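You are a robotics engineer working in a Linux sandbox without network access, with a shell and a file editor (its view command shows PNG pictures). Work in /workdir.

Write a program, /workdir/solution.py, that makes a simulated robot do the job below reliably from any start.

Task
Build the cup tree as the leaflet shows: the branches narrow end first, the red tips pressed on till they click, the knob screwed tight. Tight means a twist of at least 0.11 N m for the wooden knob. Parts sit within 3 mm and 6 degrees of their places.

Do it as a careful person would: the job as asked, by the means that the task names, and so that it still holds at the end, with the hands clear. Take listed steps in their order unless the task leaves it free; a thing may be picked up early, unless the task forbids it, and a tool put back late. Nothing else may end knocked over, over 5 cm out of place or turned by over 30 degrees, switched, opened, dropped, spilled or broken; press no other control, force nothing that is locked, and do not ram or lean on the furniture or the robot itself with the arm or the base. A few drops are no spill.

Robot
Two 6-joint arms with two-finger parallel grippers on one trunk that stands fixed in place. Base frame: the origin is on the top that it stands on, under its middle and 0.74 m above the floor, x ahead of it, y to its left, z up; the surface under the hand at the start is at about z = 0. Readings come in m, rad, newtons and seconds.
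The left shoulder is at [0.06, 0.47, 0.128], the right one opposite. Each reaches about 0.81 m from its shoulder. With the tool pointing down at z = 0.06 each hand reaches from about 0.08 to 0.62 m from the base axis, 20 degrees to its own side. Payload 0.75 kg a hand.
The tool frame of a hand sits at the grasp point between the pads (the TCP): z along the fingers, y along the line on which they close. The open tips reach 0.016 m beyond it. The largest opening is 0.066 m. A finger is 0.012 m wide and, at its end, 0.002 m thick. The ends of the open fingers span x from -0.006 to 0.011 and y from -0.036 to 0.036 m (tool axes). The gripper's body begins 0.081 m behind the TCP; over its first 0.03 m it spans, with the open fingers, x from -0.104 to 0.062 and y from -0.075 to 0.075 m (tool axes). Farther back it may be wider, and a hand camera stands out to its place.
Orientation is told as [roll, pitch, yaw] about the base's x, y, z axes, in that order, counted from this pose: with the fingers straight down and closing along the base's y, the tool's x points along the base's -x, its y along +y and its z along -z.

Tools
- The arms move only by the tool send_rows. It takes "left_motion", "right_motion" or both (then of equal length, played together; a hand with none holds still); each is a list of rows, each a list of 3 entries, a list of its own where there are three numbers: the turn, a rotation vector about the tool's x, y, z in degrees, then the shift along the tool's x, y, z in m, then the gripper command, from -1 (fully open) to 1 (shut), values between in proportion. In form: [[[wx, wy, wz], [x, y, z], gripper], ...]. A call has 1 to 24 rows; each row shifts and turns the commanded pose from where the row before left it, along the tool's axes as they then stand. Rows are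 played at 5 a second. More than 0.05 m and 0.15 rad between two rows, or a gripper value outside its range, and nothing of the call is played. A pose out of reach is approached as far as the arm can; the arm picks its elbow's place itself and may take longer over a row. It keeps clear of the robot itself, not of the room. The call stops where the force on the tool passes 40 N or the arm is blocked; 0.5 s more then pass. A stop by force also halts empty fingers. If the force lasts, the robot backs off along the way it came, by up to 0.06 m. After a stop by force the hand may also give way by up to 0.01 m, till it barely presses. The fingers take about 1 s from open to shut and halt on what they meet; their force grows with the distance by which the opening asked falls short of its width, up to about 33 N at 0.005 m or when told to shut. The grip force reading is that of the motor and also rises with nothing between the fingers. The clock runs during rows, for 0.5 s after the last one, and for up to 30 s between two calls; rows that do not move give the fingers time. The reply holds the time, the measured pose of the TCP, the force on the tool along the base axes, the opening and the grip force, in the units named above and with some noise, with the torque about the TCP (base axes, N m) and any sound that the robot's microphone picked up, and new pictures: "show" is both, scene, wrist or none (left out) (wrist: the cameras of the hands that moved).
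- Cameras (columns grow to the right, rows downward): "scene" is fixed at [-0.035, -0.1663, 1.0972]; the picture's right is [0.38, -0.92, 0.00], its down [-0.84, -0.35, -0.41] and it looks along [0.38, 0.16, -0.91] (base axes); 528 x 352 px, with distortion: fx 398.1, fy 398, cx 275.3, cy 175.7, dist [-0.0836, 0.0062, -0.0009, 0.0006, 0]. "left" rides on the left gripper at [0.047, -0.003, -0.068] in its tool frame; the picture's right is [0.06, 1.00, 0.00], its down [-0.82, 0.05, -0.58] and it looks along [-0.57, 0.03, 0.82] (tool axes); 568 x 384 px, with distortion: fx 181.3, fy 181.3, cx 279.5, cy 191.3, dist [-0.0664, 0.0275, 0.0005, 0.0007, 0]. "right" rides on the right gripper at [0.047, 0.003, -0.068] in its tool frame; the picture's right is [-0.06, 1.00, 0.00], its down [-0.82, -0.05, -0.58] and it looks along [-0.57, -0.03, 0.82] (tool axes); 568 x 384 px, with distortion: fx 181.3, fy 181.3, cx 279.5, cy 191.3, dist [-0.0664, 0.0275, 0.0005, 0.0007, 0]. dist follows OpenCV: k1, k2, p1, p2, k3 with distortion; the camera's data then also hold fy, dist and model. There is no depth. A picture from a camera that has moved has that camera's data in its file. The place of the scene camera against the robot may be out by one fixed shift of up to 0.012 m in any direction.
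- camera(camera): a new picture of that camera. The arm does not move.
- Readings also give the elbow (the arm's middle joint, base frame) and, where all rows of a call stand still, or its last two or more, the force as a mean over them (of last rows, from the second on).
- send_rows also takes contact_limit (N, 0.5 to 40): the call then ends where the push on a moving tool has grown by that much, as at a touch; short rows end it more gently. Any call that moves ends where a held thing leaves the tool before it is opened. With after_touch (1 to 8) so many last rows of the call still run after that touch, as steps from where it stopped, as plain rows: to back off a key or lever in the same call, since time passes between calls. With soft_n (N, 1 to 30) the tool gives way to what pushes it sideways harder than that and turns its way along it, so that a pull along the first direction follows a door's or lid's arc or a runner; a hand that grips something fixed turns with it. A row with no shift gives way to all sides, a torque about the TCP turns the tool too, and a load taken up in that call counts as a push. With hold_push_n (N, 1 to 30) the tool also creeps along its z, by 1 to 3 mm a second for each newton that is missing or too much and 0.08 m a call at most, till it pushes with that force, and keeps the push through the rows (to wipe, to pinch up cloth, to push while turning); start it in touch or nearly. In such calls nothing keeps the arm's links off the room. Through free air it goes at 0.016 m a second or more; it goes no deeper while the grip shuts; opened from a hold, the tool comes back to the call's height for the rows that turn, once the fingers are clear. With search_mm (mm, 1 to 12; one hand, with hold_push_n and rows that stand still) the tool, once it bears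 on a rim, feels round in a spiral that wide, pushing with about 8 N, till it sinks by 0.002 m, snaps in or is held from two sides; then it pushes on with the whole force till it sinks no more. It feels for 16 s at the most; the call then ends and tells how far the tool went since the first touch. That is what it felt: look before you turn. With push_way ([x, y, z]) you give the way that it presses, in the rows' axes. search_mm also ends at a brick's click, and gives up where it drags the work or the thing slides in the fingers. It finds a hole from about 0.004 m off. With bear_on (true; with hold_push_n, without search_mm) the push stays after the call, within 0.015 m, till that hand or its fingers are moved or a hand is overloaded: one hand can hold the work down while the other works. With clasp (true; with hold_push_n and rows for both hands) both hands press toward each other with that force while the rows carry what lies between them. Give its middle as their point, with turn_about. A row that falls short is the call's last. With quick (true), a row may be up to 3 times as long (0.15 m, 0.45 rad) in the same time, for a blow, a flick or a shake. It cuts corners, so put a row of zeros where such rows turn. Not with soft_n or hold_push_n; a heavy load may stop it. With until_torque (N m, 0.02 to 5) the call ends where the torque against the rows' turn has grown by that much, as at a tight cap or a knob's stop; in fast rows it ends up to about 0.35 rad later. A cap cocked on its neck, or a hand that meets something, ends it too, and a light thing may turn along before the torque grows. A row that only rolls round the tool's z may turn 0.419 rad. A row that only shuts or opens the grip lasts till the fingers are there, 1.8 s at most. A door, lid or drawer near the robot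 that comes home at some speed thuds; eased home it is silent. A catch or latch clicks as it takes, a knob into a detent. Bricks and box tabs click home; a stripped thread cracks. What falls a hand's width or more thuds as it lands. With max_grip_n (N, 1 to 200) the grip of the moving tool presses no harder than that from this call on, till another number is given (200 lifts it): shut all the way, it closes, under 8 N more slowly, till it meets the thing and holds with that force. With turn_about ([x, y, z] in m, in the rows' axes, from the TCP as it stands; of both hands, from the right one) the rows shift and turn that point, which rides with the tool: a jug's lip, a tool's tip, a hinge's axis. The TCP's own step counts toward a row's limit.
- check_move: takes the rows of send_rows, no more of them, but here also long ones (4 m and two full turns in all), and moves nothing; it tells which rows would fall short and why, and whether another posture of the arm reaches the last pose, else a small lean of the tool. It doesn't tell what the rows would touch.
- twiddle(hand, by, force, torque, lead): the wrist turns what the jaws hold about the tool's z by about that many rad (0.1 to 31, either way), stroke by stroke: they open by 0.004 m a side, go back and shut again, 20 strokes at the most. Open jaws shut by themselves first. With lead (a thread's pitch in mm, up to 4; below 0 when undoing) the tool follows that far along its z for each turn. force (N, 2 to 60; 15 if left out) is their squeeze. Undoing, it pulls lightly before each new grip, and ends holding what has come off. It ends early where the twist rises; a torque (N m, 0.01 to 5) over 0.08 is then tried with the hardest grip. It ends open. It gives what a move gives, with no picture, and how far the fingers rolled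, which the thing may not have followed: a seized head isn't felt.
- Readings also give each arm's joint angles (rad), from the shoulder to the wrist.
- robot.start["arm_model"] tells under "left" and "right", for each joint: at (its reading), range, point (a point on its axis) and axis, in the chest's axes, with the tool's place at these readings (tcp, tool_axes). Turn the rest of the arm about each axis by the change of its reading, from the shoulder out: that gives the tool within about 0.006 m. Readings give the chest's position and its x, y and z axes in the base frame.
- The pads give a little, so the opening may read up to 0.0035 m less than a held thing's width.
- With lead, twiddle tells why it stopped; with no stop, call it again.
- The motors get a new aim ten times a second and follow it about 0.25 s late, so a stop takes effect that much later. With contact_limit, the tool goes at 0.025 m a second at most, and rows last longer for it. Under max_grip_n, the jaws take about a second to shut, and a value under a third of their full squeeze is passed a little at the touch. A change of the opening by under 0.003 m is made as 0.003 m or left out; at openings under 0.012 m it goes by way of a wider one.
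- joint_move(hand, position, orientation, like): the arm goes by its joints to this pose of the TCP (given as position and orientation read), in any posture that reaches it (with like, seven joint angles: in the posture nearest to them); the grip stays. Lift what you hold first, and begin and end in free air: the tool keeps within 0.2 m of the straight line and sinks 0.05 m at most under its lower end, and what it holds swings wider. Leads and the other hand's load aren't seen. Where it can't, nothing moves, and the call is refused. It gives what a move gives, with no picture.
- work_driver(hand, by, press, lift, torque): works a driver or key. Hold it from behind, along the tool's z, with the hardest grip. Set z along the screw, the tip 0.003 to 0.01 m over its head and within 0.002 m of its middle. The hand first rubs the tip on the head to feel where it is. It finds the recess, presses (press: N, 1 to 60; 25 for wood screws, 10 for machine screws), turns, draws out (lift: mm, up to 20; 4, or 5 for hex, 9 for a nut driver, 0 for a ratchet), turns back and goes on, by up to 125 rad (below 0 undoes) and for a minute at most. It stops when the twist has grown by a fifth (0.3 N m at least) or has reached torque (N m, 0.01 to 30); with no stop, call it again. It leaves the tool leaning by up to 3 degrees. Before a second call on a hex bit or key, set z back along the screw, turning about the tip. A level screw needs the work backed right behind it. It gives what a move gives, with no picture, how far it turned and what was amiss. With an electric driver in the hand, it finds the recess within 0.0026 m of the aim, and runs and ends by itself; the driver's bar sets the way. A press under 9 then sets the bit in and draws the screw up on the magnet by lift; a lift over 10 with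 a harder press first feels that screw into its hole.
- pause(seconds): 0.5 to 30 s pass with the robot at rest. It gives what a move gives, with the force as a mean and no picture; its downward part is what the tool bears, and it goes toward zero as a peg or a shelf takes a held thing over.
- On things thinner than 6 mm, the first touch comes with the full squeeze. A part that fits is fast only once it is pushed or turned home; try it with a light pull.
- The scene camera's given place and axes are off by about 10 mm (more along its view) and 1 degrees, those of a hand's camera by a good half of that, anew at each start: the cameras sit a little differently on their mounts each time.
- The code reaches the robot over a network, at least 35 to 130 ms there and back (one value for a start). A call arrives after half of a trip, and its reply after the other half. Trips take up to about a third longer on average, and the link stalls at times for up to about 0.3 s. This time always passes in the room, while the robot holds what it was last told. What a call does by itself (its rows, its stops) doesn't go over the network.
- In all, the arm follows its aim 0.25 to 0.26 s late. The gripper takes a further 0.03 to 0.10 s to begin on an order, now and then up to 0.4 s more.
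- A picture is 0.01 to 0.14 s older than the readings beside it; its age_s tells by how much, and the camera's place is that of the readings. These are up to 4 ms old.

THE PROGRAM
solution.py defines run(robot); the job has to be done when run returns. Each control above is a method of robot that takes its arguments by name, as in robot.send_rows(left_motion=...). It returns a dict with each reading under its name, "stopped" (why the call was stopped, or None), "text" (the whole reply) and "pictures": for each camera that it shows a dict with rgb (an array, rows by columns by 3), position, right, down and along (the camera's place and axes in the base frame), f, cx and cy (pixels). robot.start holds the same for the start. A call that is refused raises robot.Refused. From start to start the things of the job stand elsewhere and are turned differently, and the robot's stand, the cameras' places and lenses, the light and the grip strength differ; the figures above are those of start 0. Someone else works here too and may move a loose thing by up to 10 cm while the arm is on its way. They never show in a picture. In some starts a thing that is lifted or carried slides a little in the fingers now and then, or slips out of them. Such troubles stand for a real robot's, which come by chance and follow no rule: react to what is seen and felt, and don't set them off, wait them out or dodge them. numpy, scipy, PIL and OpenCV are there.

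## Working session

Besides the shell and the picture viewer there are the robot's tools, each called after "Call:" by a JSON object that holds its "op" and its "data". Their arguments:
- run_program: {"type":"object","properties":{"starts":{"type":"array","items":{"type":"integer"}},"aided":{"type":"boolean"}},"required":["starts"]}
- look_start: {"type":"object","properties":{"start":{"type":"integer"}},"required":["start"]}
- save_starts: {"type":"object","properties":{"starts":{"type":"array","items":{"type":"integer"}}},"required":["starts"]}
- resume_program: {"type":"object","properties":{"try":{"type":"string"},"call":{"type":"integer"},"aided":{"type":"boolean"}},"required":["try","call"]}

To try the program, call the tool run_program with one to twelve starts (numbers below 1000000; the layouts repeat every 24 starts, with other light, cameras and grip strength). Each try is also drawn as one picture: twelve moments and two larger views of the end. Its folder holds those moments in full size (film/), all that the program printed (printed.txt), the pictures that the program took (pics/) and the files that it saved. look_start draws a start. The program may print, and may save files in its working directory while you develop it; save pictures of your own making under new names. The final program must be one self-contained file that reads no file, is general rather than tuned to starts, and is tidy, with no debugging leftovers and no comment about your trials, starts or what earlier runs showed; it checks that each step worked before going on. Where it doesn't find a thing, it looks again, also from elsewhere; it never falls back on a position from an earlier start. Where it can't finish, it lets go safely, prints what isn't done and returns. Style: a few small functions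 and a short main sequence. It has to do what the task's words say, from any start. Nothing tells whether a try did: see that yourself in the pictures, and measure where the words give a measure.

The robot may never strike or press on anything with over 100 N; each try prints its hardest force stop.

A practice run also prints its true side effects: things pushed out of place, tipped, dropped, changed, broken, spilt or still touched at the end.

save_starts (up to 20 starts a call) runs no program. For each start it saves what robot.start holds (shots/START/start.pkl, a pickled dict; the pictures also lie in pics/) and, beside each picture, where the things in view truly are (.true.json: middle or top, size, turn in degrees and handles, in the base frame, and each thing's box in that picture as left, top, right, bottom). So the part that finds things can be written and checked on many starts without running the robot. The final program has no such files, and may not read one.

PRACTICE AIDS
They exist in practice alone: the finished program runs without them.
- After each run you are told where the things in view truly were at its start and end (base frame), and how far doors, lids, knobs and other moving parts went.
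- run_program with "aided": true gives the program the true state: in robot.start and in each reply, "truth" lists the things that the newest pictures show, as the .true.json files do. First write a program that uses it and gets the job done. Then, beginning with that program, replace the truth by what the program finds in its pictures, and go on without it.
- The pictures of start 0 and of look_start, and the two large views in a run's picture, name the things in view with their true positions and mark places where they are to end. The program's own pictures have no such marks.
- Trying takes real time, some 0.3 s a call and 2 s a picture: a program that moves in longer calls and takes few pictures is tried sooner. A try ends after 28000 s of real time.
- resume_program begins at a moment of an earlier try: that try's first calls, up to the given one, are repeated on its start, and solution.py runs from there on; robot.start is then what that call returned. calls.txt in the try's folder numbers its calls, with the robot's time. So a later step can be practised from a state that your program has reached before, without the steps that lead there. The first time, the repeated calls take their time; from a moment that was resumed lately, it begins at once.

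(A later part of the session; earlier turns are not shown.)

```bash
cd /workdir && cat src/e_hand.py src/f_plan.py
```

```text
# ------------------------------------------------------------------ the hand

FULL_OPENING = 0.066
ARM_ERRORS = np.repeat([0.006, 0.035, 0.002, 0.006], 3)
ARM_NOISE = np.diag(np.repeat([0.0005, 0.003], 3) ** 2)
JOINT_STIFFNESS = np.array([200, 200, 200, 40, 20, 20])
SHAKE, SWINGS = np.array([1, 1, -1, 1, 1, -1]), np.repeat([1.25, -1.15, 1, -0.8], 2)


def picture_pose(picture):
    axes = np.c_[picture["right"], picture["down"], picture["along"]]
    return Pose(picture["position"], Rotation.from_matrix(axes).as_matrix())


def straight(start, goal, step=0.02):
    """Poses on the straight way from start to goal, both included."""
    shift, angle = start.gap(goal)
    n = max(1, int(np.ceil(max(shift / step, angle / 0.1))))
    return [start.towards(goal, k / n) for k in range(n + 1)]


class Hand:
    """One arm with its gripper and camera. `aim` is the posture it was last told, `q` the one it reads.
    A joint rests `sag` short of its aim, give or take the `band` within which its friction holds it."""

    def __init__(self, robot, side):
        self.robot, self.side = robot, side
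        self.motors, self.arm = Linkage(side), Linkage(side)
        self.part, self.heard, self.calibrated = None, [], False
        self.read(robot.start)
        self.forget_aim()
        self.camera = self.pose.inv @ picture_pose(robot.start["pictures"][side])
        self.grip = float(1 - 2 * min(self.opening / FULL_OPENING, 1))

    @property
    def pose(self):
        return self.arm.tool(self.q)

    @property
    def aimed(self):
        return self.arm.tool(self.aim)

    @property
    def band(self):
        reach = norm((self.arm.links(self.q)[1] - self.arm.shoulder)[:2])
        return np.array([2.3, 4 + 24 * reach, 8.3, 3, 3.3, 3.8]) / 1000

    def read(self, reply):
        self.reply = reply
        self.q = np.delete(reply[self.side + "_joint angles"], 2)
        self.force = np.array(reply[self.side + "_force"])
        self.opening = reply[self.side + "_grip_width"]
        self.heard += re.findall(r"\w+", str(reply.get("heard") or ""))
        return reply

    def forget_aim(self):
        self.aim, self.sag = self.q.copy(), np.zeros(6)

    def play(self, postures, touching=False, **options):
        """Send one row for each posture. False if the arm stopped or fell short."""
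        for first in range(0, len(postures), 24):
            batch, before = postures[first:first + 24], self.q
            poses = [self.motors.tool(q) for q in [self.aim, *batch]]
            steps = [a.inv @ b for a, b in zip(poses, poses[1:])]
            rows = [[np.degrees(rotvec(step.R)).tolist(), step.p.tolist(), self.grip] for step in steps]
            reply = self.read(self.robot.send_rows(**{self.side + "_motion": rows}, **options))
            self.aim = batch[-1]
            if self.part and self.opening < self.part.kind.width - 0.004:
                self.forget_aim()
                name, self.part = self.part.kind.name, None
                raise Trouble("the %s slipped out of the fingers" % name)
            if reply["stopped"] or "out of reach" in reply["text"]:
                self.forget_aim()
                return False
            if not touching:
                moved, lag, band = self.q - before, self.aim - self.q, self.band
                trust = np.interp(abs(moved), [0.0015, 0.003, 0.03], [0, 0.5, 1])
                self.sag = np.clip(self.sag + trust * (lag - band * np.sign(moved) - self.sag), lag - band, lag + band)
        return True

    def follow(self, corners, **options):
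        """Go through these postures, along straight lines in joint space."""
        postures = []
        for a, b in zip([self.aim] + list(corners), corners):
            for n in itertools.count(1):
                line = np.linspace(a, b, n + 1)
                poses = [self.motors.tool(q) for q in line]
                if (np.max([p.gap(q) for p, q in zip(poses, poses[1:])], 0) < [0.04, 0.135]).all():
                    break
            postures += list(line[1:])
        return self.play(postures, **options)

    def slide(self, goal, step=0.02, **options):
        """Move the commanded pose straight to the goal."""
        postures = self.arm.through(straight(self.aimed, goal, step))
        if self.arm.ease(postures) < -0.06:
            raise Trouble("the %s hand cannot go that way" % self.side)
        return self.play(postures[1:], **options)

    def shift(self, by, step=0.02, **options):
        return self.slide(self.aimed + by, step, **options)

    def roll(self, to, step, **options):
        """Turn only the wrist's last joint."""
        count = int(np.ceil(abs(to - self.aim[5]) / step - 1e-6))
        return self.play([np.r_[self.aim[:5], q] for q in np.linspace(self.aim[5], to, count + 1)[1:]], **options)

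    def posture_for(self, goal):
        posture = self.arm.joints(goal)
        if posture is None:
            raise Trouble("the %s hand cannot reach that far" % self.side)
        return posture

    def steer(self, goal, step=0.015, **options):
        """Move the measured pose straight to the goal, allowing for the joints' sag and friction."""
        wanted = self.posture_for(goal)
        way = np.where(abs(wanted - self.q) > 0.0011, np.sign(wanted - self.q), 0)
        return self.slide(self.arm.tool(wanted + self.sag + self.band * way), step, **options)

    def loosely(self, postures, **options):
        """Play these postures with the joints shaken loose, so that the hand yields to what it touches."""
        shares = np.resize(SWINGS, len(postures)) * (np.arange(len(postures)) < len(postures) - 1)
        return self.follow(postures + self.sag + np.outer(shares, self.band * SHAKE), touching=True, **options)

    def nudge(self, goal, lead=0.0):
        """A small step in touch with something; the aim may lead it, to push."""
        return self.loosely(np.tile(self.posture_for(goal) + lead, (len(SWINGS) + 1, 1)))

    def give(self, point, force):
        """How far the aim has to lead the posture for this force at a point that rides with the tool."""
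        return self.arm.torques(self.q, point, force) / JOINT_STIFFNESS

    def creep(self, goal, way, point):
        """Nudge along a way through the last bit of free air, learning where the loosened joints come to rest."""
        self.settle(goal + -0.006 * way, point, 0.0015, 3)
        for gap in (0.004, 0.002, 0, 0, 0, 0):
            self.nudge(goal + -gap * way)
            short = (goal @ point - self.pose @ point) @ way
            target = goal + -(gap or short) * way
            if gap == 0 and norm(self.pose @ point - target @ point) < 0.0008:
                break
            self.sag = self.sag + 0.7 * (self.posture_for(target) - self.q)

    def feed(self, start, way, most, patience, gone=0.0):
        """Nudge on along a way from the start, until the hand has gone this far or trails its aim by more
        than `patience`. Returns how far it has gone."""
        asked = gone
        while gone < most and asked - gone < patience:
            asked += 0.003 if patience - (asked - gone) > 0.0045 else 0.002
            going = self.nudge(start + asked * way)
            gone = (self.pose @ PAD - start @ PAD) @ way
            dbg('  feed', mm(asked), mm(gone), mm((self.pose @ self.part.pose.p - start @ self.part.pose.p) @ (start.R @ self.part.pose.R)) if self.part else '', np.round(self.force @ start.R, 1))  #D
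            if not going:
                break
        return gone

    def settle(self, goal, point=PAD, within=0.0008, tries=6):
        """Steer until a point that rides with the tool is where the goal puts it."""
        for _ in range(tries):
            if norm(self.pose @ point - goal @ point) < within and self.pose.gap(goal)[1] < 0.012:
                break
            if not self.steer(goal):
                raise Trouble("the %s hand was stopped" % self.side)

    def set_opening(self, width, **options):
        self.grip = float(np.clip(1 - 2 * width / FULL_OPENING, -1, 1))
        self.play([self.aim], **options)

    def look(self):
        """A new picture from the hand's camera."""
        picture = self.robot.camera(camera=self.side)["pictures"][self.side]
        view = View(picture, self.pose @ self.camera)
        view.tool, view.q, view.opening = self.pose, self.q, self.opening
        blank_fingers(view)
        return view

    def look_past(self):
        """A new picture, with the held part left out."""
        view = self.look()
        for *middle, radius in self.part.spheres if self.part else ():
            size = 1.5 * view.focus[0] * radius / norm(self.camera.inv @ middle)
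            cv2.circle(view.blind, np.round(view.project(view.tool @ middle)).astype(int).tolist(), int(size) + 3, 1, -1)
        return view

    def calibrate_camera(self, views):
        """Find the camera's true place on the hand from the fingers in its pictures."""
        sights = []
        for view in views:
            local = view.moved_to(self.camera)
            local.blind = 0 * view.blind
            sights.append((local, finger_shape(view.opening), ()))
        free = freedom((self.camera.R * [0.0035, 0.0035, 0.007]).T, 0.006 * np.eye(3))
        fit = Fit(sights, Pose(), self.camera.p, free, search=(45, 18, 7))
        if fit.match > 0.55:
            self.camera = fit.pose.inv @ self.camera
        return fit

    def calibrate_arm(self, sightings, stand):
        """Fit the arm's errors to sightings of the stand: (posture, stand in the tool's frame, spread).
        Returns the stand's pose."""
        def errors(x):
            e = x[:12] * ARM_ERRORS
            self.arm.offsets, self.arm.bias = e[:6], Pose(e[6:9], turn(e[9:]))
            upright = Pose(stand.p + 0.03 * np.r_[x[12:14], 0], stand.R @ about(2, 0.2 * x[14]))
            rows = [x]
            for q, seen, spread in sightings:
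                found = self.arm.tool(q) @ seen
                miss = np.r_[found @ STAND_MIDDLE - upright @ STAND_MIDDLE, rotvec(found.R @ upright.R.T)]
                rows.append(np.linalg.solve(np.linalg.cholesky(spread + ARM_NOISE), miss))
            return np.concatenate(rows), upright
        return errors(least_squares(lambda x: errors(x)[0], np.zeros(15), loss="soft_l1", f_scale=2).x)[1]


# ------------------------------------------------------------- finding a way

# Spheres (x, y, z, radius) that cover the gripper's body, and those of one finger.
BODY_SPHERES = np.array(
    [(x, y, -0.103, 0.024) for x in (-0.035, 0, 0.036) for y in (-0.053, -0.018, 0.018, 0.053)]
    + [(x, y, z, 0.027) for x in (-0.08, -0.055) for y in (-0.02, 0.02) for z in (-0.106, -0.135, -0.16)]
    + [(0.045, 0, -0.085, 0.022), (0, 0, -0.145, 0.055), (0, 0, -0.2, 0.048)])
FINGER_SPHERES = np.array([(0.0015, 0.002, 0.013, 0.004), (0.0065, 0.002, 0.013, 0.004), (0.003, 0.004, 0.005, 0.007),
                           (0.002, 0.005, -0.005, 0.01), (0, 0.007, -0.018, 0.014), (-0.002, 0.01, -0.037, 0.02),
                           (-0.002, 0.012, -0.06, 0.026)])
JOINT_WEIGHT = np.array([0.45, 0.45, 0.35, 0.16, 0.2, 0.1])
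ROOM = 0.022


class Space:
    """The room that one arm has among obstacles, with this opening and what the hand holds."""

    def __init__(self, arm, obstacles, opening, carried=()):
        self.arm, self.obstacles = arm, obstacles
        fingers = [(FINGER_SPHERES + [0, opening / 2, 0, 0]) * [1, side, 1, 1] for side in (-1, 1)]
        self.spheres = np.vstack([BODY_SPHERES, *fingers, *carried])

    def clearance(self, postures):
        """The least distance to the table or an obstacle for each posture."""
        elbow, wrist, p, R = self.arm.links(np.atleast_2d(postures))
        links = [elbow + (wrist - elbow) * t for t in np.arange(0, 0.95, 0.1)]
        centres = np.concatenate([p[:, None] + self.spheres[:, :3] @ R.transpose(0, 2, 1), np.stack(links, 1)], 1)
        radii = np.r_[self.spheres[:, 3], [0.053] * len(links)]
        gaps = [centres[..., 2]] + [thing.distance(centres) for thing in self.obstacles]
        return (np.min(gaps, 0) - radii).min(1)

    def room(self, poses):
        """Postures for a run of poses and the least clearance on it; -1 where the arm is not at ease."""
        postures = self.arm.through(poses)
        return postures, self.clearance(postures).min() if self.arm.ease(postures) > 0.04 else -1

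    def route(self, start, goal):
        """The corners of a short clear way between two postures."""
        ends = np.array([start, goal])
        slack = np.minimum(self.clearance(ends) - 0.002, ROOM)

        def clear(a, b):
            line = np.linspace(a, b, 2 + int(norm((b - a) * JOINT_WEIGHT) / 0.01))
            from_ends = np.linalg.norm((line[:, None] - ends) * JOINT_WEIGHT, axis=2)
            needed = np.minimum((slack + 0.15 * from_ends).min(1), ROOM)
            return self.arm.ease(line) > min(self.arm.ease(ends), 0.03) - 0.02 and (self.clearance(line) > needed).all()

        if clear(start, goal):
            return [goal]
        for spread in (0.25, 0.5, 0.8) * 3:
            nodes = np.vstack([ends, self._waypoints(ends, spread)])
            length = np.linalg.norm((nodes[:, None] - nodes) * JOINT_WEIGHT, axis=2) + 0.02
            checked = set()
            for _ in range(150):
                way, before = [1], dijkstra(length, indices=0, return_predecessors=True)[1]
                while way[0] > 0:
                    way.insert(0, before[way[0]])
                if way[0] < 0:
                    break
                for i, j in zip(way, way[1:]):
                    if (i, j) not in checked and not clear(nodes[i], nodes[j]):
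                        length[i, j] = length[j, i] = 0
                        break
                    checked.add((i, j))
                else:
                    return list(nodes[way[1:]])
        raise Trouble("no clear way for the arm")

    def _waypoints(self, ends, spread):
        backed = [self.arm.joints(pose + far * unit(way)) for pose in map(self.arm.tool, ends)
                  for way in (Z, -pose.z, *RNG.normal(0.5 * Z, 1, (3, 3))) for far in (0.03, 0.07, 0.13)]
        raised = [np.r_[end[0], end[1] - up, end[2] - bend, end[3:]] for end in ends for up in (0.2, 0.45) for bend in (0, 0.3)]
        between = ends[0] + RNG.random((80, 1)) * (ends[1] - ends[0]) + spread * RNG.normal(size=(80, 6))
        nodes = np.array([q for q in raised + backed + list(between) if self.arm.ease(q) > 0.03] + [ends[0]])
        return nodes[self.clearance(nodes) > ROOM / 2][:65]


def viewpoint(hand, target, distance, side, tilt, roll=0.0):
    """A tool pose whose camera has the target in the part of its picture that the fingers leave free."""
    R = about(2, side) @ about(1, tilt + np.pi) @ about(2, roll - np.pi / 2)
    return Pose(target - distance * R[:, 2], R @ about(0, -0.4)) @ hand.camera.inv


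def vantages(hand, space, target, distance, most_tilt=0.9):
    """Postures with a view of the target from about this distance, those from right above first."""
    tries = RNG.uniform([0.9 * distance, -np.pi, 0, -0.3], [1.25 * distance, np.pi, most_tilt, 0.3], (1500, 4))
    postures = [hand.arm.joints(viewpoint(hand, target, *t)) for t in tries[np.argsort(tries[:, 2])]]
    postures = np.array([q for q in postures if hand.arm.ease(q) > 0.1]).reshape(-1, 6)
    return postures[space.clearance(postures) > ROOM] if len(postures) else postures


Way = collections.namedtuple("Way", "merit spin tool postures roomy")


def best_way(space, target, hold, offsets, spins, liking=lambda tool, q: 0):
    """The best spin about the target's axis with which a tool that holds a part like this can bring it to
    each of these offsets from the target; None if there is none."""
    ways = []
    for spin in spins:
        tool = target.spun(spin) @ hold.inv
        postures, room = space.room([tool + offset for offset in offsets])
        if room > 0:
            ease = space.arm.ease(postures)
            merit = 100 * min(room, 0.012) + 4 * min(ease, 0.3) + liking(tool, postures[-1])
            ways.append(Way(merit, spin, tool, postures, room > 0.005 and ease > 0.15))
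    return max(ways, key=lambda way: way.merit, default=None)
```

```bash
cd /workdir && cat src/g_bench.py src/h_pick.py
```

```text
# ----------------------------------------------------------------- the bench

HOME = np.array([0, -0.33, 1.59, 0, 1.9, 0])
ALL_THINGS = Block(Pose([0.5, 0, 0]), [1, 2, 0.54])
LOW_THINGS = Block(Pose([0.5, 0, 0]), [1, 2, 0.06])
BACK_OF_TABLE, STAND_AREA = 0.4, Chart((0.3, 0.05), 0.45, 0.005)
SURVEY_POINTS = np.array([[0.44, 0.34, 0], [0.44, 0.1, 0], [0.46, -0.18, 0], [0.17, -0.03, 0], [0.17, 0.22, 0]])


class Bench:
    """The hands, and what is known of the things on the table and of the job's progress."""

    def __init__(self, robot):
        self.hand, self.helper = Hand(robot, "left"), Hand(robot, "right")
        self.stand = self.holder = None
        self.leaflets, self.loose = [], []
        self.branches, self.tips, self.knob = {}, {}, None
        self.clicked, self.awkward, self.tight = set(), set(), False

    @property
    def tree(self):
        """The shape of the stand with what is on it, in the stand's frame."""
        parts = [*self.branches.values(), *self.tips.values(), self.knob]
        return STAND + [rod for part in parts if part for rod in part.rods]

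    def surroundings(self, but=None):
        """All obstacles apart from the tree."""
        things = ROBOT + [Block(pose @ LEAFLET, LEAFLET_SIZE) for pose in self.leaflets]
        things += [Block(self.holder + HOLDER_SIZE * Z / 2, HOLDER_SIZE)] if self.holder else []
        return things + [rod for part in self.loose if part is not but for rod in part.rods]

    def obstacles(self, but=None):
        return self.surroundings(but) + placed(self.tree, self.stand)

    def travel(self, hand, posture, obstacles=None):
        carried = hand.part.spheres if hand.part else ()
        space = Space(hand.arm, (obstacles or self.obstacles()) + [LOW_THINGS], hand.opening, carried)
        if not hand.follow(space.route(hand.aim, posture)):
            raise Trouble("the %s arm was stopped on its way" % hand.side)

    def fly(self, hand, posture):
        """Travel above all that may stand on the table, once the hand is up there."""
        low = self.stand and open_air(hand).clearance(hand.q)[0] < 0
        self.travel(hand, posture, self.obstacles() if low else ROBOT + [ALL_THINGS])

    def park(self, hand):
        if norm(hand.q - HOME) > 0.1:
            self.fly(hand, HOME)


def open_air(hand):
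    return Space(hand.arm, ROBOT + [ALL_THINGS], FULL_OPENING, hand.part.spheres if hand.part else ())


def overview(bench, hand, point, distance):
    """A picture of a point on the table, taken from above all things."""
    postures = vantages(hand, open_air(hand), point, distance)
    if not len(postures):
        return []
    bench.fly(hand, min(postures[:max(8, len(postures) // 2)], key=lambda q: abs(q[5])))
    return [hand.look_past()]


def look_round(bench, hand, point, count):
    """Pictures of a point from postures that differ as much as they can."""
    for distance in (0.28, 0.34, 0.42):
        postures = vantages(hand, open_air(hand), point, distance)
        if len(postures) > 20:
            break
    chosen, views = [hand.q], []
    for _ in range(min(count, len(postures))):
        apart = np.linalg.norm((postures[:, None] - chosen) * [1, 1, 1, 1, 1, 0.4], axis=2).min(1)
        chosen.append(postures[np.argmax(apart)])
    chosen = chosen[1:]
    while chosen:
        bench.fly(hand, chosen.pop(np.argmin([norm((q - hand.q) * JOINT_WEIGHT) for q in chosen])))
        views.append(hand.look_past())
    return views


def survey(bench):
    """Look the table over and find all things. The first time, the stand serves to correct the arm."""
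    hand = bench.hand
    bench.park(bench.helper)
    views = [view for point in SURVEY_POINTS for view in overview(bench, hand, point, 0.43)]
    rough = spot_stand(views, STAND_AREA) or bench.stand or Pose(SURVEY_POINTS.mean(0))
    views += look_round(bench, hand, rough @ STAND_MIDDLE, 6)
    rough = spot_stand(views, STAND_AREA)
    if rough is None:
        raise Trouble("the stand is not to be seen")
    if hand.calibrated:
        bench.stand = locate_tree(bench, views, rough, np.pi / 2)
        check_tree(bench, views)
    else:
        bench.stand = calibrate(hand, views, rough)
    find_things(bench, views)


def call_helper(bench):
    """Correct the right arm by the stand too, so that both arms agree on where things are."""
    helper, arm = bench.helper, bench.helper.arm
    seen = calibrate(helper, look_round(bench, helper, bench.stand @ STAND_MIDDLE, 9), bench.stand)
    twist = wrap(bench.stand.yaw - seen.yaw, np.pi)
    arm.offsets[0] += arm.mirror * twist
    arm.shoulder = arm.shoulder + bench.stand.p - seen.turned(about(2, twist), arm.shoulder).p
    dbg('helper', deg(twist), mm(arm.shoulder))  #D


def locate_tree(bench, views, rough, doubt):
    """The stand's pose, from a rough place and a yaw within `doubt` of that known."""
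    guess = Pose(rough.p, bench.stand.R)
    guess = Fit([(view, ROUND_STAND, ()) for view in views], guess, guess.p, freedom([0.01 * X, 0.01 * Y]), (16, 6)).pose
    guess = best_yaw(views, bench.tree[len(ROUND_STAND):], guess, np.arange(-doubt, doubt, 0.06))
    fit = Fit([(view, bench.tree, ()) for view in views], guess, guess.p, freedom([0.003 * X, 0.003 * Y], [0.05 * Z]), (6,))
    dbg('locate', round(fit.match, 2), mm(fit.pose.p), deg(fit.pose.yaw))  #D
    if fit.match < 0.4:
        raise Trouble("the stand is not where it should be")
    return fit.pose


def fit_in_socket(sights, k):
    """Fit the branch in socket k, which has some play there, to (view, blockers) in the stand's frame."""
    seat = BRANCH_SEATS[k]
    free = freedom([*0.0004 * np.eye(3), 0.002 * seat.z], [0.04 * seat.R[:, 0], 0.015 * seat.R[:, 1]])
    return Fit([(view, BRANCH.shape[1:], STAND + blockers) for view, blockers in sights], seat, seat @ (SOCKET_DEPTH / 2 * Z), free)


def shows_colour(views, likeness, point):
    """Whether most of the pictures have a colour at this point."""
    pixels = [(view, view.project(point[None, None])) for view in views]
    scores = [likeness(sample(tint(view), uv)).item() for view, uv in pixels if view.shows(uv[0])[0]]
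    dbg('colour', np.round(np.sort(scores), 1))  #D
    return len(scores) > 0 and np.median(scores) > 0.4


def check_tree(bench, views):
    """Bring what is known of the tree up to date with the pictures."""
    local = [(view.moved_to(bench.stand.inv @ view.pose), []) for view in views]
    fits = [fit_in_socket(local, k) for k in range(4)]
    tips = [Part(TIP, fit.pose @ BRANCH_END @ Pose(-TIP_DEPTH * Z)) for fit in fits]
    dbg('tree', [round(float(fit.match), 2) for fit in fits])  #D
    bench.tips = {k: tip for k, tip in enumerate(tips) if shows_colour(views, redness, bench.stand @ tip.middle)}
    bench.branches = {k: Part(BRANCH, fit.pose) for k, fit in enumerate(fits)
                      if k in bench.tips or fit.match > (0.4 if k in bench.branches else 0.5)}
    bench.clicked &= set(bench.tips)
    on_top = shows_colour(views, woodiness, bench.stand @ ((STUD_TOP + 0.012) * Z))
    bench.knob = (bench.knob or Part(KNOB, KNOB_STARTED)) if on_top else None
    bench.tight &= on_top


def on_table(views, kind, pose):
    """Fit an upright part's place on the table."""
    return Fit([(view, kind.shape, ()) for view in views], pose, pose.p, freedom([0.004 * X, 0.004 * Y]), (5,))


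def find_things(bench, views):
    bench.leaflets = [pose for pose in spot_leaflets(views, TABLE) if pose.p[0] > BACK_OF_TABLE]

    def in_the_open(pose):
        behind = [leaflet.inv @ pose.p for leaflet in bench.leaflets]
        return pose.p[0] > -0.03 and not any(x > 0 and abs(y) < 0.21 + 1.5 * x for x, y, _ in behind)

    holders = [pose for pose in spot_holders(views, TABLE) if in_the_open(pose)]
    row = [rod for slot in SLOTS for rod in placed(BRANCH.shape, slot)]
    bench.holder, bench.loose = (holders or [None])[0], []
    if bench.holder:
        rough = Fit([(view, row, ()) for view in views], bench.holder, bench.holder.p, freedom([0.002 * X, 0.002 * Y], [0.02 * Z]), (4,)).pose
        fits = [on_table(views, BRANCH, rough @ slot) for slot in SLOTS]
        dbg('branches', [round(float(f.match), 2) for f in fits])  #D
        bench.loose += [Part(BRANCH, fit.pose) for fit in fits if fit.match > 0.4]
    tips = [pose for pose in spot_tips(views, TABLE) if in_the_open(pose)]
    bench.loose += [Part(TIP, pose) for pose in tips[:4 - len(bench.tips)]]
    knobs = [on_table(views, KNOB, pose) for pose in spot_knobs(views, TABLE) if in_the_open(pose)]
    if knobs and not bench.knob:
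        bench.loose.append(Part(KNOB, max(knobs, key=lambda fit: fit.match).pose))
    dbg('found', [(p.kind.name[:3], *np.round(p.pose.p[:2], 3).tolist()) for p in bench.loose], [np.round(p.p[:2], 2).tolist() for p in bench.leaflets])  #D


# ------------------------------------------------- picking up and putting down

LEAN = np.radians(20)
LEANS = np.radians([20, 35, -20, 50, -35])
ALL_ROUND = np.radians(np.arange(0, 360, 10))


def leaning(kind, lean=LEAN):
    """A hold (the part's pose in the tool's frame) that leans the part's lower end into the camera's sight."""
    return Pose(PAD, about(1, lean + np.pi)) @ Pose(-kind.grasp * Z)


def on_roll_axis(hand, grasp):
    """A hold that keeps a thing's axis on that of the wrist's last joint."""
    return hand.arm.bias.inv @ Pose((PAD[2] + grasp) * Z, about(1, np.pi))


def usual_hold(hand, kind):
    return on_roll_axis(hand, kind.grasp) if kind is KNOB else leaning(kind)


def way_to_take(bench, hand, part, hold):
    space = Space(hand.arm, bench.obstacles(but=part), part.kind.width + 0.019)

    def liking(tool, q):
        headroom = space.room([tool + 0.08 * Z, tool + 0.105 * Z, tool + 0.13 * Z])[1]
        return 30 * np.clip(headroom, 0, ROOM) - 0.1 * abs(q[5]) - 0.2 * abs(q[3])

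    return best_way(space, part.pose, hold, [0.06 * Z, 0.03 * Z, 0.003 * Z], ALL_ROUND, liking)


def seek(sights, part):
    """Fit a loose part to these sights, from where it should be and, failing a good match, from places round it."""
    free = freedom([0.004 * X, 0.004 * Y, 0.001 * Z], [0.005 * X, 0.005 * Y])
    fits = [Fit(sights, part.pose, part.middle, free)]
    if fits[0].match < 0.72:
        fits += [Fit(sights, part.pose + by, part.middle + by, free) for by in Chart((0, 0), 0.014, 0.007).points.reshape(-1, 3)]
    return max(fits, key=lambda fit: fit.match)


def pick(bench, hand, part, hold):
    """Take a loose part, looking at it on the way down, and lift it."""
    kind, way = part.kind, way_to_take(bench, hand, part, hold)
    if way is None:
        raise Trouble("the %s hand cannot get at the %s" % (hand.side, kind.name))
    hand.set_opening(kind.width + 0.019)
    bench.travel(hand, way.postures[0])
    others = [rod for other in bench.loose if other is not part for rod in other.rods]
    for height in (0.06, 0.025):
        hand.settle(part.pose.spun(way.spin) @ hold.inv + height * Z, within=0.003)
        fit = seek([(hand.look(), kind.shape, others)], part)
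        dbg('see', kind.name, round(fit.match, 2), fit.count, mm(fit.pose.p - part.pose.p))  #D
        if fit.match < 0.4:
            raise Trouble("the %s is not where it was" % kind.name)
        part.pose = part.pose + (fit.pose @ (kind.grasp * Z) - part.pose @ (kind.grasp * Z)) * [1, 1, 0]
    hand.settle(part.pose.spun(way.spin) @ hold.inv)
    hand.set_opening(0)
    dbg('grip', hand.opening, 'spin', deg(way.spin), round(way.merit, 2))  #D
    if abs(hand.opening - kind.width) > 0.003:
        raise Trouble("the fingers did not close on the %s" % kind.name)
    bench.loose.remove(part)
    part.pose = hand.pose.inv @ part.pose.spun(way.spin)
    part.guess, part.views, part.balked, hand.part = part.pose + (hold.p - part.pose.p) * Y, [], False, part
    rise(hand, 0.03)
    rise(hand, 0.04)
    check_hold(hand, hand.look())


def rise(hand, height):
    if not hand.shift(height * Z, 0.012):
        raise Trouble("the %s hand was stopped as it rose" % hand.side)


def play_in_fingers(kind, shift, tilt):
    """The motions of a part between the pads. The knob's round head doesn't show its tilt."""
    return freedom([shift * X, 0.0007 * Y, shift * Z], [0.006 * X, (0.006 if kind is KNOB else tilt) * Y, 0.006 * Z])


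def check_hold(hand, view):
    """Measure anew how the part lies in the fingers."""
    part = hand.part
    sight = (view.moved_to(hand.camera), part.kind.shape, ())
    small, large = play_in_fingers(part.kind, 0.0015, 0.025), play_in_fingers(part.kind, 0.004, 0.1)
    firm, slid = Fit([sight], part.pose, PAD, 0.3 * small, (2,)), Fit([sight], part.pose, PAD, large, (24, 8))
    if slid.match > firm.match + 0.1:
        part.guess, part.views = slid.pose, []
    part.views.append(sight)
    fit = Fit(part.views, part.guess, PAD, small, (6,))
    dbg('hold', *np.round([firm.match, slid.match, fit.match], 2), len(part.views), mm(fit.pose.p), mm(slid.pose.p - fit.pose.p), deg(np.arctan2(-fit.pose.z[0], -fit.pose.z[2])))  #D
    part.pose = fit.pose


def let_go(hand, back):
    """Open the fingers round what they hold and draw them back."""
    width, hand.part = hand.opening, None
    hand.set_opening(width + 0.016)
    hand.shift(back, 0.012)


def put_down(bench, hand, places):
    """Stand the held part on the table, at the first of these places that the hand can get to."""
    part = hand.part
    space = Space(hand.arm, bench.obstacles(), part.kind.width + 0.016)
    ways = ((place, best_way(space, place, part.pose, [0.05 * Z, 0.003 * Z], ALL_ROUND, lambda tool, q: -0.1 * norm(q - hand.q)))
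            for place in places)
    place, way = next(((place, way) for place, way in ways if way and way.roomy), (None, None))
    if way is None:
        raise Trouble("there is no place to put the %s down" % part.kind.name)
    bench.travel(hand, way.postures[0])
    check_hold(hand, hand.look())
    above = place.spun(way.spin) @ part.pose.inv + 0.005 * Z
    hand.creep(above, -Z, part.pose.p)
    hand.nudge(above + -hand.feed(above, -Z, 0.012, 0.003) * Z)
    part.pose = (hand.pose @ part.pose).upright
    bench.loose.append(part)
    let_go(hand, 0.06 * Z)


def free_places(bench, part, hand):
    """Clear places for a part that this hand reaches and where the left hand can take it well, the best first."""
    points = Chart((0.27, 0.2), 0.33, 0.03).points.reshape(-1, 3)
    room = np.min([thing.distance(points + 0.01 * Z) for thing in bench.obstacles()], 0)
    room = np.minimum(room, np.linalg.norm(points - bench.stand.p, axis=1) - 0.13)
    reach = np.max([np.linalg.norm((points - h.arm.shoulder)[:, :2], axis=1) for h in (hand, bench.hand)], 0)
    cost = 3 * np.maximum(0.07 - room, 0) + 3 * np.maximum(reach - 0.52, 0) + 0.1 * np.linalg.norm(points - hand.pose.p, axis=1)
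    for k in [k for k in np.argsort(cost) if room[k] > 0.02 and 0.05 < points[k, 0] < 0.5][:60]:
        way = way_to_take(bench, bench.hand, Part(part.kind, Pose(points[k])), usual_hold(bench.hand, part.kind))
        if way and way.roomy:
            yield Pose(points[k])


def put_back(bench):
    """Stand the held branch in an empty slot of the holder."""
    hand = bench.hand
    slots = [bench.holder @ slot for slot in SLOTS] if bench.holder else []
    mouths = [slot + SLOT_DEPTH * Z for slot in slots if all(norm(part.pose.p - slot.p) > 0.02 for part in bench.loose)]
    space = Space(hand.arm, bench.obstacles(), BRANCH.width + 0.016)
    ways = [(best_way(space, mouth, hand.part.pose, [0.03 * Z, 0 * Z, -SLOT_DEPTH * Z], ALL_ROUND), mouth) for mouth in mouths]
    way, mouth = max(ways, key=lambda pair: pair[0].merit if pair[0] else -9, default=(None, None))
    if way is None:
        raise Trouble("there is no slot to put the branch back in")

    def locate():
        check_hold(hand, hand.look())
        return mouth

    slide_on(bench, way, locate, SLOT_DEPTH, lambda mouth: sunk(hand, mouth) > ENGAGED)
    bench.loose.append(Part(BRANCH, mouth + -SLOT_DEPTH * Z))
    let_go(hand, 0.05 * Z)


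def put_away(bench):
    """Empty both hands."""
    for hand in (bench.helper, bench.hand):
        if hand.part and hand.part.kind is BRANCH:
            put_back(bench)
        elif hand.part:
            put_down(bench, hand, free_places(bench, hand.part, hand))
    bench.park(bench.helper)


def ways_to_bring(bench, part):
    """For each hand and lean with which a part can be taken at all: merit, hand, lean."""
    for hand, lean in itertools.product((bench.hand, bench.helper), LEANS):
        way = way_to_take(bench, hand, part, leaning(part.kind, lean))
        if way:
            yield way.merit - 2 * abs(lean - LEAN) - 0.4 * (hand is bench.helper), hand, lean


def bring(bench, part):
    """Move a part that is far off, or close to the tree, to where the left hand can take it in the usual way."""
    _, hand, lean = max(ways_to_bring(bench, part), key=lambda way: way[0], default=(0, None, 0))
    dbg('bring', hand and hand.side, deg(lean))  #D
    if hand is None:
        raise Trouble("neither hand can get at the %s" % part.kind.name)
    if hand is bench.helper:
        bench.park(bench.hand)
        if not hand.calibrated:
            call_helper(bench)
    pick(bench, hand, part, leaning(part.kind, lean))
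    put_down(bench, hand, free_places(bench, part, hand))
    bench.park(bench.helper)


def fetch(bench, kind):
    """Take a loose part of this kind into the left hand, unless it holds one."""
    hand, hold = bench.hand, usual_hold(bench.hand, kind)
    if hand.part and hand.part.kind is kind and not hand.part.balked:
        return
    put_away(bench)
    parts = [part for part in bench.loose if part.kind is kind]
    if not parts:
        raise Trouble("no loose %s is to be seen" % kind.name)
    ways = [way_to_take(bench, hand, part, hold) for part in parts]
    merits = [way.merit if way else -9 for way in ways]
    part = parts[np.argmax(merits)]
    if max(merits) < 0.6:
        bring(bench, part)
    pick(bench, hand, part, hold)
```

```bash
cd /workdir && cat src/i_build.py
```

```text
# ------------------------------------------------------------------ the stand

NEAR_STAND = freedom([0.003 * X, 0.003 * Y, 0.0004 * Z], [0.006 * X, 0.006 * Y, 0.02 * Z])
POST_GRASP, POST_WIDTH = 0.188, 0.0214


def see_stand(bench):
    """Look at the stand from where the hand is. Returns the picture and the stand's pose as it shows there."""
    hand, guess = bench.hand, bench.stand
    view = hand.look()
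    blockers = placed(bench.tree[len(STAND):], guess)
    if hand.part:
        check_hold(hand, view)
        blockers += placed(hand.part.rods, hand.pose)
    fit = Fit([(view, STAND, blockers)], guess, guess @ STAND_MIDDLE, NEAR_STAND)
    dbg('stand', round(fit.match, 2), fit.count, mm(fit.pose @ STAND_MIDDLE - guess @ STAND_MIDDLE), deg(rotvec(fit.pose.R @ guess.R.T)))  #D
    if fit.match < 0.45:
        raise Trouble("the stand is not where it was")
    bench.stand = Pose(fit.pose @ STAND_MIDDLE, fit.pose.R).upright
    return view, fit.pose


def over_post(bench, opening):
    """The hand's room for work on the top of the post."""
    sides = [rod for part in [*bench.branches.values(), *bench.tips.values()] for rod in part.rods]
    return Space(bench.hand.arm, bench.surroundings() + placed(STAND[-4:] + sides, bench.stand), opening)


def way_to_post(bench, shift, angle):
    """How to take the post for this shift and turn: the hold and the way. A post too far off for
    upright fingers is taken with leaning ones; these can only shift it."""
    leaned = [Pose(PAD, about(1, lean + np.pi)) @ Pose(-POST_GRASP * Z) for lean in (-0.3, 0.3, -0.6, 0.6)]
    for hold in [on_roll_axis(bench.hand, POST_GRASP)] + leaned:
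        way = best_way(over_post(bench, 0.044), bench.stand, hold, [0.03 * Z, 0 * Z, shift + 0.015 * Z], ALL_ROUND,
                       lambda tool, q: -abs(q[5] + angle / 2))
        if way:
            return hold, way
    raise Trouble("the hand cannot get at the post")


def ease_over(hand, point):
    """How much at ease the arm is with upright fingers over a knob on a stand at this point."""
    out = (point - hand.arm.shoulder) * [1, 1, 0]
    tool = Pose(point + 0.03 * Z, about(2, bearing(out))) @ on_roll_axis(hand, POST_TOP + KNOB.grasp).inv
    return min(hand.arm.ease(hand.arm.joints(tool)), 4 * (norm(out) - 0.2))


def place_in_reach(bench):
    """The stand's own pose if the hand can work on it there, else the nearest one with a clear way to it."""
    here = bench.stand.p
    if ease_over(bench.hand, here) > 0.1:
        return bench.stand
    shifts = Chart((0, 0), 0.2, 0.005).points.reshape(-1, 3)
    ways = here + np.linspace(0, 1, 6)[:, None, None] * shifts + 0.005 * Z
    room = np.min([thing.distance(ways) for thing in bench.surroundings()], 0) - BASE_RADIUS
    blocked = room.min(0) < np.minimum(room[0], 0.008)
    for k in np.argsort(np.linalg.norm(shifts, axis=1) + 1.5 * np.maximum(0.04 - room[-1], 0) + blocked):
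        if ease_over(bench.hand, here + shifts[k]) > 0.2:
            return bench.stand + shifts[k]
    raise Trouble("there is no place for the stand within reach")


def carry_stand(hand, shift, angle):
    """Lift the gripped stand just clear of the table, shift and turn it, and set it down again."""
    rest, start = hand.aimed, hand.pose
    while hand.pose.p[2] < start.p[2] + 0.006 and hand.aimed.p[2] < rest.p[2] + 0.04:
        rise(hand, 0.006)
    lift = hand.aimed.p[2] - rest.p[2]
    dbg('lifted', mm(hand.pose.p - start.p), mm(lift), np.round(hand.force, 1), hand.opening, 'angle', deg(angle), 'shift', mm(shift), np.round(hand.q, 2))  #D
    hand.shift(shift, 0.006)
    hand.roll(np.clip(hand.aim[5] + angle, -2.9, 2.9), 0.15)
    hand.shift(-lift * Z, 0.004)


def move_stand(bench, goal):
    """Take the stand by its post and bring it to the goal."""
    hand = bench.hand
    for _ in range(4):
        shift, angle = goal.p - bench.stand.p, wrap(goal.yaw - bench.stand.yaw)
        if abs(angle) < 0.14 and norm(shift) < 0.01:
            return
        put_away(bench)
        hold, way = way_to_post(bench, shift, angle)
        hand.set_opening(0.044)
        bench.travel(hand, way.postures[0])
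        grasp = see_stand(bench)[1] @ (POST_GRASP * Z)
        hand.settle(Pose(grasp - POST_GRASP * Z, bench.stand.R).spun(way.spin) @ hold.inv, within=0.0012)
        hand.set_opening(0)
        if abs(hand.opening - POST_WIDTH) > 0.004:
            raise Trouble("the fingers did not close on the post")
        held = hand.pose.inv @ bench.stand
        carry_stand(hand, shift, angle if way.tool.z[2] < -0.99 else 0)
        bench.stand = Pose(hand.pose @ held @ (POST_GRASP * Z), (hand.pose @ held).R).upright
        let_go(hand, 0.03 * Z)
        dbg('expect', mm(bench.stand.p), deg(bench.stand.yaw))  #D
        bench.stand = locate_tree(bench, [hand.look()], bench.stand, 0.2 + 0.4 * abs(angle))
        bench.awkward.clear()
    raise Trouble("the stand does not go where it should")


# ------------------------------------------------------ the branches and tips

SPINS = np.radians(np.arange(130, 231, 10))
SPOTS = np.array([(x, y, 0) for x in np.arange(-4, 4.1, 0.25) for y in np.arange(-4, 4.1, 0.25)]) / 1000
ENGAGED = 0.006
STEEPER, FIRM_SHOVE = np.radians(16), 55
FINGER_END = Pose([0.004, 0, 0.017], about(1, np.pi))


def around_socket(bench, stand, k, opening):
    """The hand's room for work at socket k, with the stand like this."""
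    others = [part for parts in (bench.branches, bench.tips) for j, part in parts.items() if j != k]
    return Space(bench.hand.arm, bench.surroundings() + placed(STAND + [rod for part in others for rod in part.rods], stand), opening)


def way_to_fit(bench, stand, kind, k, hold):
    """The best way to bring a part held like this to its place at socket k."""
    mouth, depth = (stand @ SOCKETS[k], SOCKET_DEPTH) if kind is BRANCH else (stand @ BRANCH_SEATS[k] @ BRANCH_END, TIP_DEPTH)
    return best_way(around_socket(bench, stand, k, kind.width + 0.016), mouth, hold, np.outer([0.03, 0, -depth - 0.002], mouth.z),
                    SPINS, lambda tool, q: -4 * (tool.z[2] + 0.9))


def way_to_press(bench, stand, k):
    """The best way to press on the tip of branch k with shut fingers. They press more steeply than the
    branch runs, which keeps the stand from tipping or sliding."""
    target = Pose(stand @ TIP_SEATS[k] @ (TIP.length * Z), (stand @ SOCKETS[k]).R @ about(1, STEEPER))
    return best_way(around_socket(bench, stand, k, 0), target, FINGER_END, np.outer([0.025, 0, -0.006], target.z), ALL_ROUND,
                    lambda tool, q: 0.5 * tool.R[:, 0] @ target.R[:, 0])


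def handy_sockets(bench, stand, kind, sockets):
    """Those of the sockets that the hand can serve well with the stand like this: socket to merit."""
    ways = {k: way_to_fit(bench, stand, kind, k, leaning(kind)) for k in sockets}
    return {k: way.merit for k, way in ways.items()
            if way and way.roomy and way.merit > 1.6 and (kind is BRANCH or way_to_press(bench, stand, k))}


def next_socket(bench, kind, sockets):
    """One of these sockets that the hand can serve, a lower one first, after turning the stand if need be."""
    handy = handy_sockets(bench, bench.stand, kind, sockets - bench.awkward)
    if not handy:
        place = place_in_reach(bench)
        turned = [place.spun(yaw) for yaw in np.radians(np.arange(0, 360, 15))]
        merits = np.array([sum(handy_sockets(bench, stand, kind, sockets).values()) for stand in turned])
        steady = merits + 0.3 * (np.roll(merits, 1) + np.roll(merits, -1))
        steady[[-1, 0, 1]] = 0
        dbg('yaws', np.round(merits, 1))  #D
        move_stand(bench, turned[np.argmax(steady * (merits > 0))])
        handy = handy_sockets(bench, bench.stand, kind, sockets)
    if not handy:
        raise Trouble("the hand cannot get at the sockets that are left")
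    dbg('handy', {k: round(float(m), 2) for k, m in handy.items()})  #D
    return max(handy, key=lambda k: handy[k] - k % 2)


def see_branch(bench, k, sights):
    """Fit the branch in socket k to a new picture and the earlier sights of it. Returns its pose."""
    hand, (view, stand) = bench.hand, see_stand(bench)
    sights.append((view.moved_to(stand.inv @ view.pose), placed(hand.part.rods, stand.inv @ hand.pose) if hand.part else []))
    fit = fit_in_socket(sights, k)
    dbg('branch', k, round(fit.match, 2), fit.count, 'foot', mm(BRANCH_SEATS[k].inv @ fit.pose.p), 'end', mm(BRANCH_SEATS[k].inv @ (fit.pose @ (0.09 * Z))))  #D
    if fit.match < 0.5:
        raise Trouble("the branch is not in its socket")
    bench.branches[k] = Part(BRANCH, fit.pose)
    return stand @ fit.pose


def line_up(hand, way, locate):
    """Bring the held part close before its place, whose mouth `locate` finds by sight. Returns the mouth."""
    hand.settle((locate() @ Pose(0.01 * Z)).spun(way.spin) @ hand.part.pose.inv, hand.part.pose.p, 0.002)
    return locate()


def peck(hand, mouth, spin, depth):
    """Feed the held part into the mouth to this depth, or until it meets something.
    Returns where its end has got to, in the mouth's frame."""
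    hold, gap = hand.part.pose, 0.0025
    start = (mouth @ Pose(gap * Z)).spun(spin) @ hold.inv
    hand.creep(start, -mouth.z, hold.p)
    dbg('crept', mm(mouth.inv @ (hand.pose @ hold.p)))  #D
    gone = hand.feed(start, -mouth.z, gap + min(depth, ENGAGED), 0.0035)
    if gone >= gap + ENGAGED:
        gone = hand.feed(start, -mouth.z, gap + depth - 0.0015, 0.006, gone)
    end = mouth.inv @ (hand.pose @ hold.p)
    dbg('peck', mm(end))  #D
    return end


def nearness(a, b, width):
    return np.exp(-0.5 * ((a - b) ** 2).sum(-1) / width ** 2)


def slide_on(bench, way, locate, depth, is_on):
    """Bring the held part to its place and slide it in or on, until `is_on` says so of the mouth.
    After each meeting with a rim, it is tried at the spot that is then the likeliest."""
    hand, chance = bench.hand, nearness(SPOTS, 0, 0.0015)
    bench.travel(hand, way.postures[0])
    for attempt in range(12):
        if attempt % 3 == 0:
            mouth = line_up(hand, way, locate)
        spot = SPOTS[np.argmax(nearness(SPOTS[:, None], SPOTS, 0.001) @ chance)]
        dbg('spot', mm(spot))  #D
        end = spot + peck(hand, mouth @ Pose(spot), way.spin, depth)
        if is_on(mouth):
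            return
        chance *= 1 - 0.85 * nearness(SPOTS, end * [1, 1, 0], 0.0012)
        hand.steer(hand.pose + (0.009 - end[2]) * mouth.z, touching=True)
    hand.part.balked = True
    hand.shift(0.025 * mouth.z)
    raise Trouble("the %s does not go on" % hand.part.kind.name)


def sunk(hand, mouth):
    """How far the held part's end is past the mouth."""
    return -(mouth.inv @ (hand.pose @ hand.part.pose.p))[2]


def take_for(bench, kind, k):
    """Fetch a part for socket k. Returns the way to it with the part as it then lies in the fingers."""
    hand = bench.hand
    fetch(bench, kind)
    way = way_to_fit(bench, bench.stand, kind, k, hand.part.pose)
    if way is None:
        bench.awkward.add(k)
        raise Trouble("the %s cannot be brought to its place as it is held" % kind.name)
    return way


def fit_branch(bench, k):
    hand = bench.hand
    slide_on(bench, take_for(bench, BRANCH, k), lambda: see_stand(bench)[1] @ SOCKETS[k], SOCKET_DEPTH,
             lambda mouth: sunk(hand, mouth) > ENGAGED - 0.001)
    let_go(hand, -0.035 * hand.pose.z)
    see_branch(bench, k, [])


def fit_tip(bench, k):
    hand, sights = bench.hand, []

    def is_on(mouth):
        if sunk(hand, mouth) > ENGAGED - 0.001:
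            check_hold(hand, hand.look())
        if (hand.pose @ hand.part.pose).z @ mouth.z < 0.97:
            hand.part.balked = True
            hand.shift(0.03 * mouth.z)
            raise Trouble("the red tip has turned in the fingers")
        return sunk(hand, mouth) > ENGAGED - 0.001

    way = take_for(bench, TIP, k)
    hand.heard = []
    slide_on(bench, way, lambda: see_branch(bench, k, sights) @ BRANCH_END, TIP_DEPTH, is_on)
    bench.tips[k] = Part(TIP, bench.stand.inv @ hand.pose @ hand.part.pose)
    if "snap" in hand.heard:
        bench.clicked.add(k)
    let_go(hand, -0.03 * hand.pose.z)


def see_tip(bench, k):
    """Look at the tip on branch k. Returns the middle of its top."""
    view, stand = see_stand(bench)
    guess = stand @ bench.tips[k].pose
    free = freedom([0.002 * guess.R[:, 0], 0.002 * guess.R[:, 1], 0.002 * guess.z], 0.02 * guess.R.T[:2])
    fit = Fit([(view, TIP.shape, ())], guess, guess.p, free, (10, 4))
    dbg('tip', k, round(fit.match, 2), fit.count, mm((stand @ TIP_SEATS[k]).inv @ fit.pose.p))  #D
    if fit.match < 0.5 or not shows_colour([view], redness, fit.pose @ (TIP.length / 2 * Z)):
        raise Trouble("the red tip is not on its branch")
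    bench.tips[k].pose = stand.inv @ fit.pose
    return fit.pose @ (TIP.length * Z)


def push_tip(bench, k, way, forces):
    """Set the shut fingers on the tip and push with each of these forces, until it clicks. True if it did."""
    hand, push, upward = bench.hand, way.tool.z, bench.stand.R @ SOCKETS[k].R[:, 0]

    def before_tip(gap):
        return way.tool + (see_tip(bench, k) + 0.001 * upward - gap * push - way.tool @ FINGER_END.p)

    hand.settle(before_tip(0.011), FINGER_END.p, 0.002)
    start = before_tip(0.003)
    hand.creep(start, push, FINGER_END.p)
    hand.heard = []
    hand.feed(start, push, 0.014, 0.003)
    rest, give = hand.aim, hand.give(FINGER_END.p, push)
    for force in forces:
        if "snap" in hand.heard or not hand.follow([rest + force * give], touching=True):
            break
        dbg('  press', force, mm((hand.pose @ FINGER_END.p - start @ FINGER_END.p) @ (bench.stand @ SOCKETS[k]).R), np.round(hand.force @ (bench.stand @ SOCKETS[k]).R, 1), hand.heard)  #D
    hand.slide(start + -0.022 * push, 0.01)
    dbg('CLICK' if "snap" in hand.heard else 'NO CLICK', k, force)  #D
    return "snap" in hand.heard


def press_tip(bench, k):
    """Press on the tip ever harder, and at last with one firm shove, until it clicks."""
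    hand, way = bench.hand, way_to_press(bench, bench.stand, k)
    if way is None:
        bench.awkward.add(k)
        raise Trouble("the hand cannot press that tip")
    put_away(bench)
    hand.set_opening(0)
    bench.travel(hand, way.postures[0])
    if not (push_tip(bench, k, way, range(10, 46, 5)) or push_tip(bench, k, way, [FIRM_SHOVE])):
        print("A tip took a firm shove without a click; it seems to be home already.")
    bench.clicked.add(k)
    see_tip(bench, k)
```

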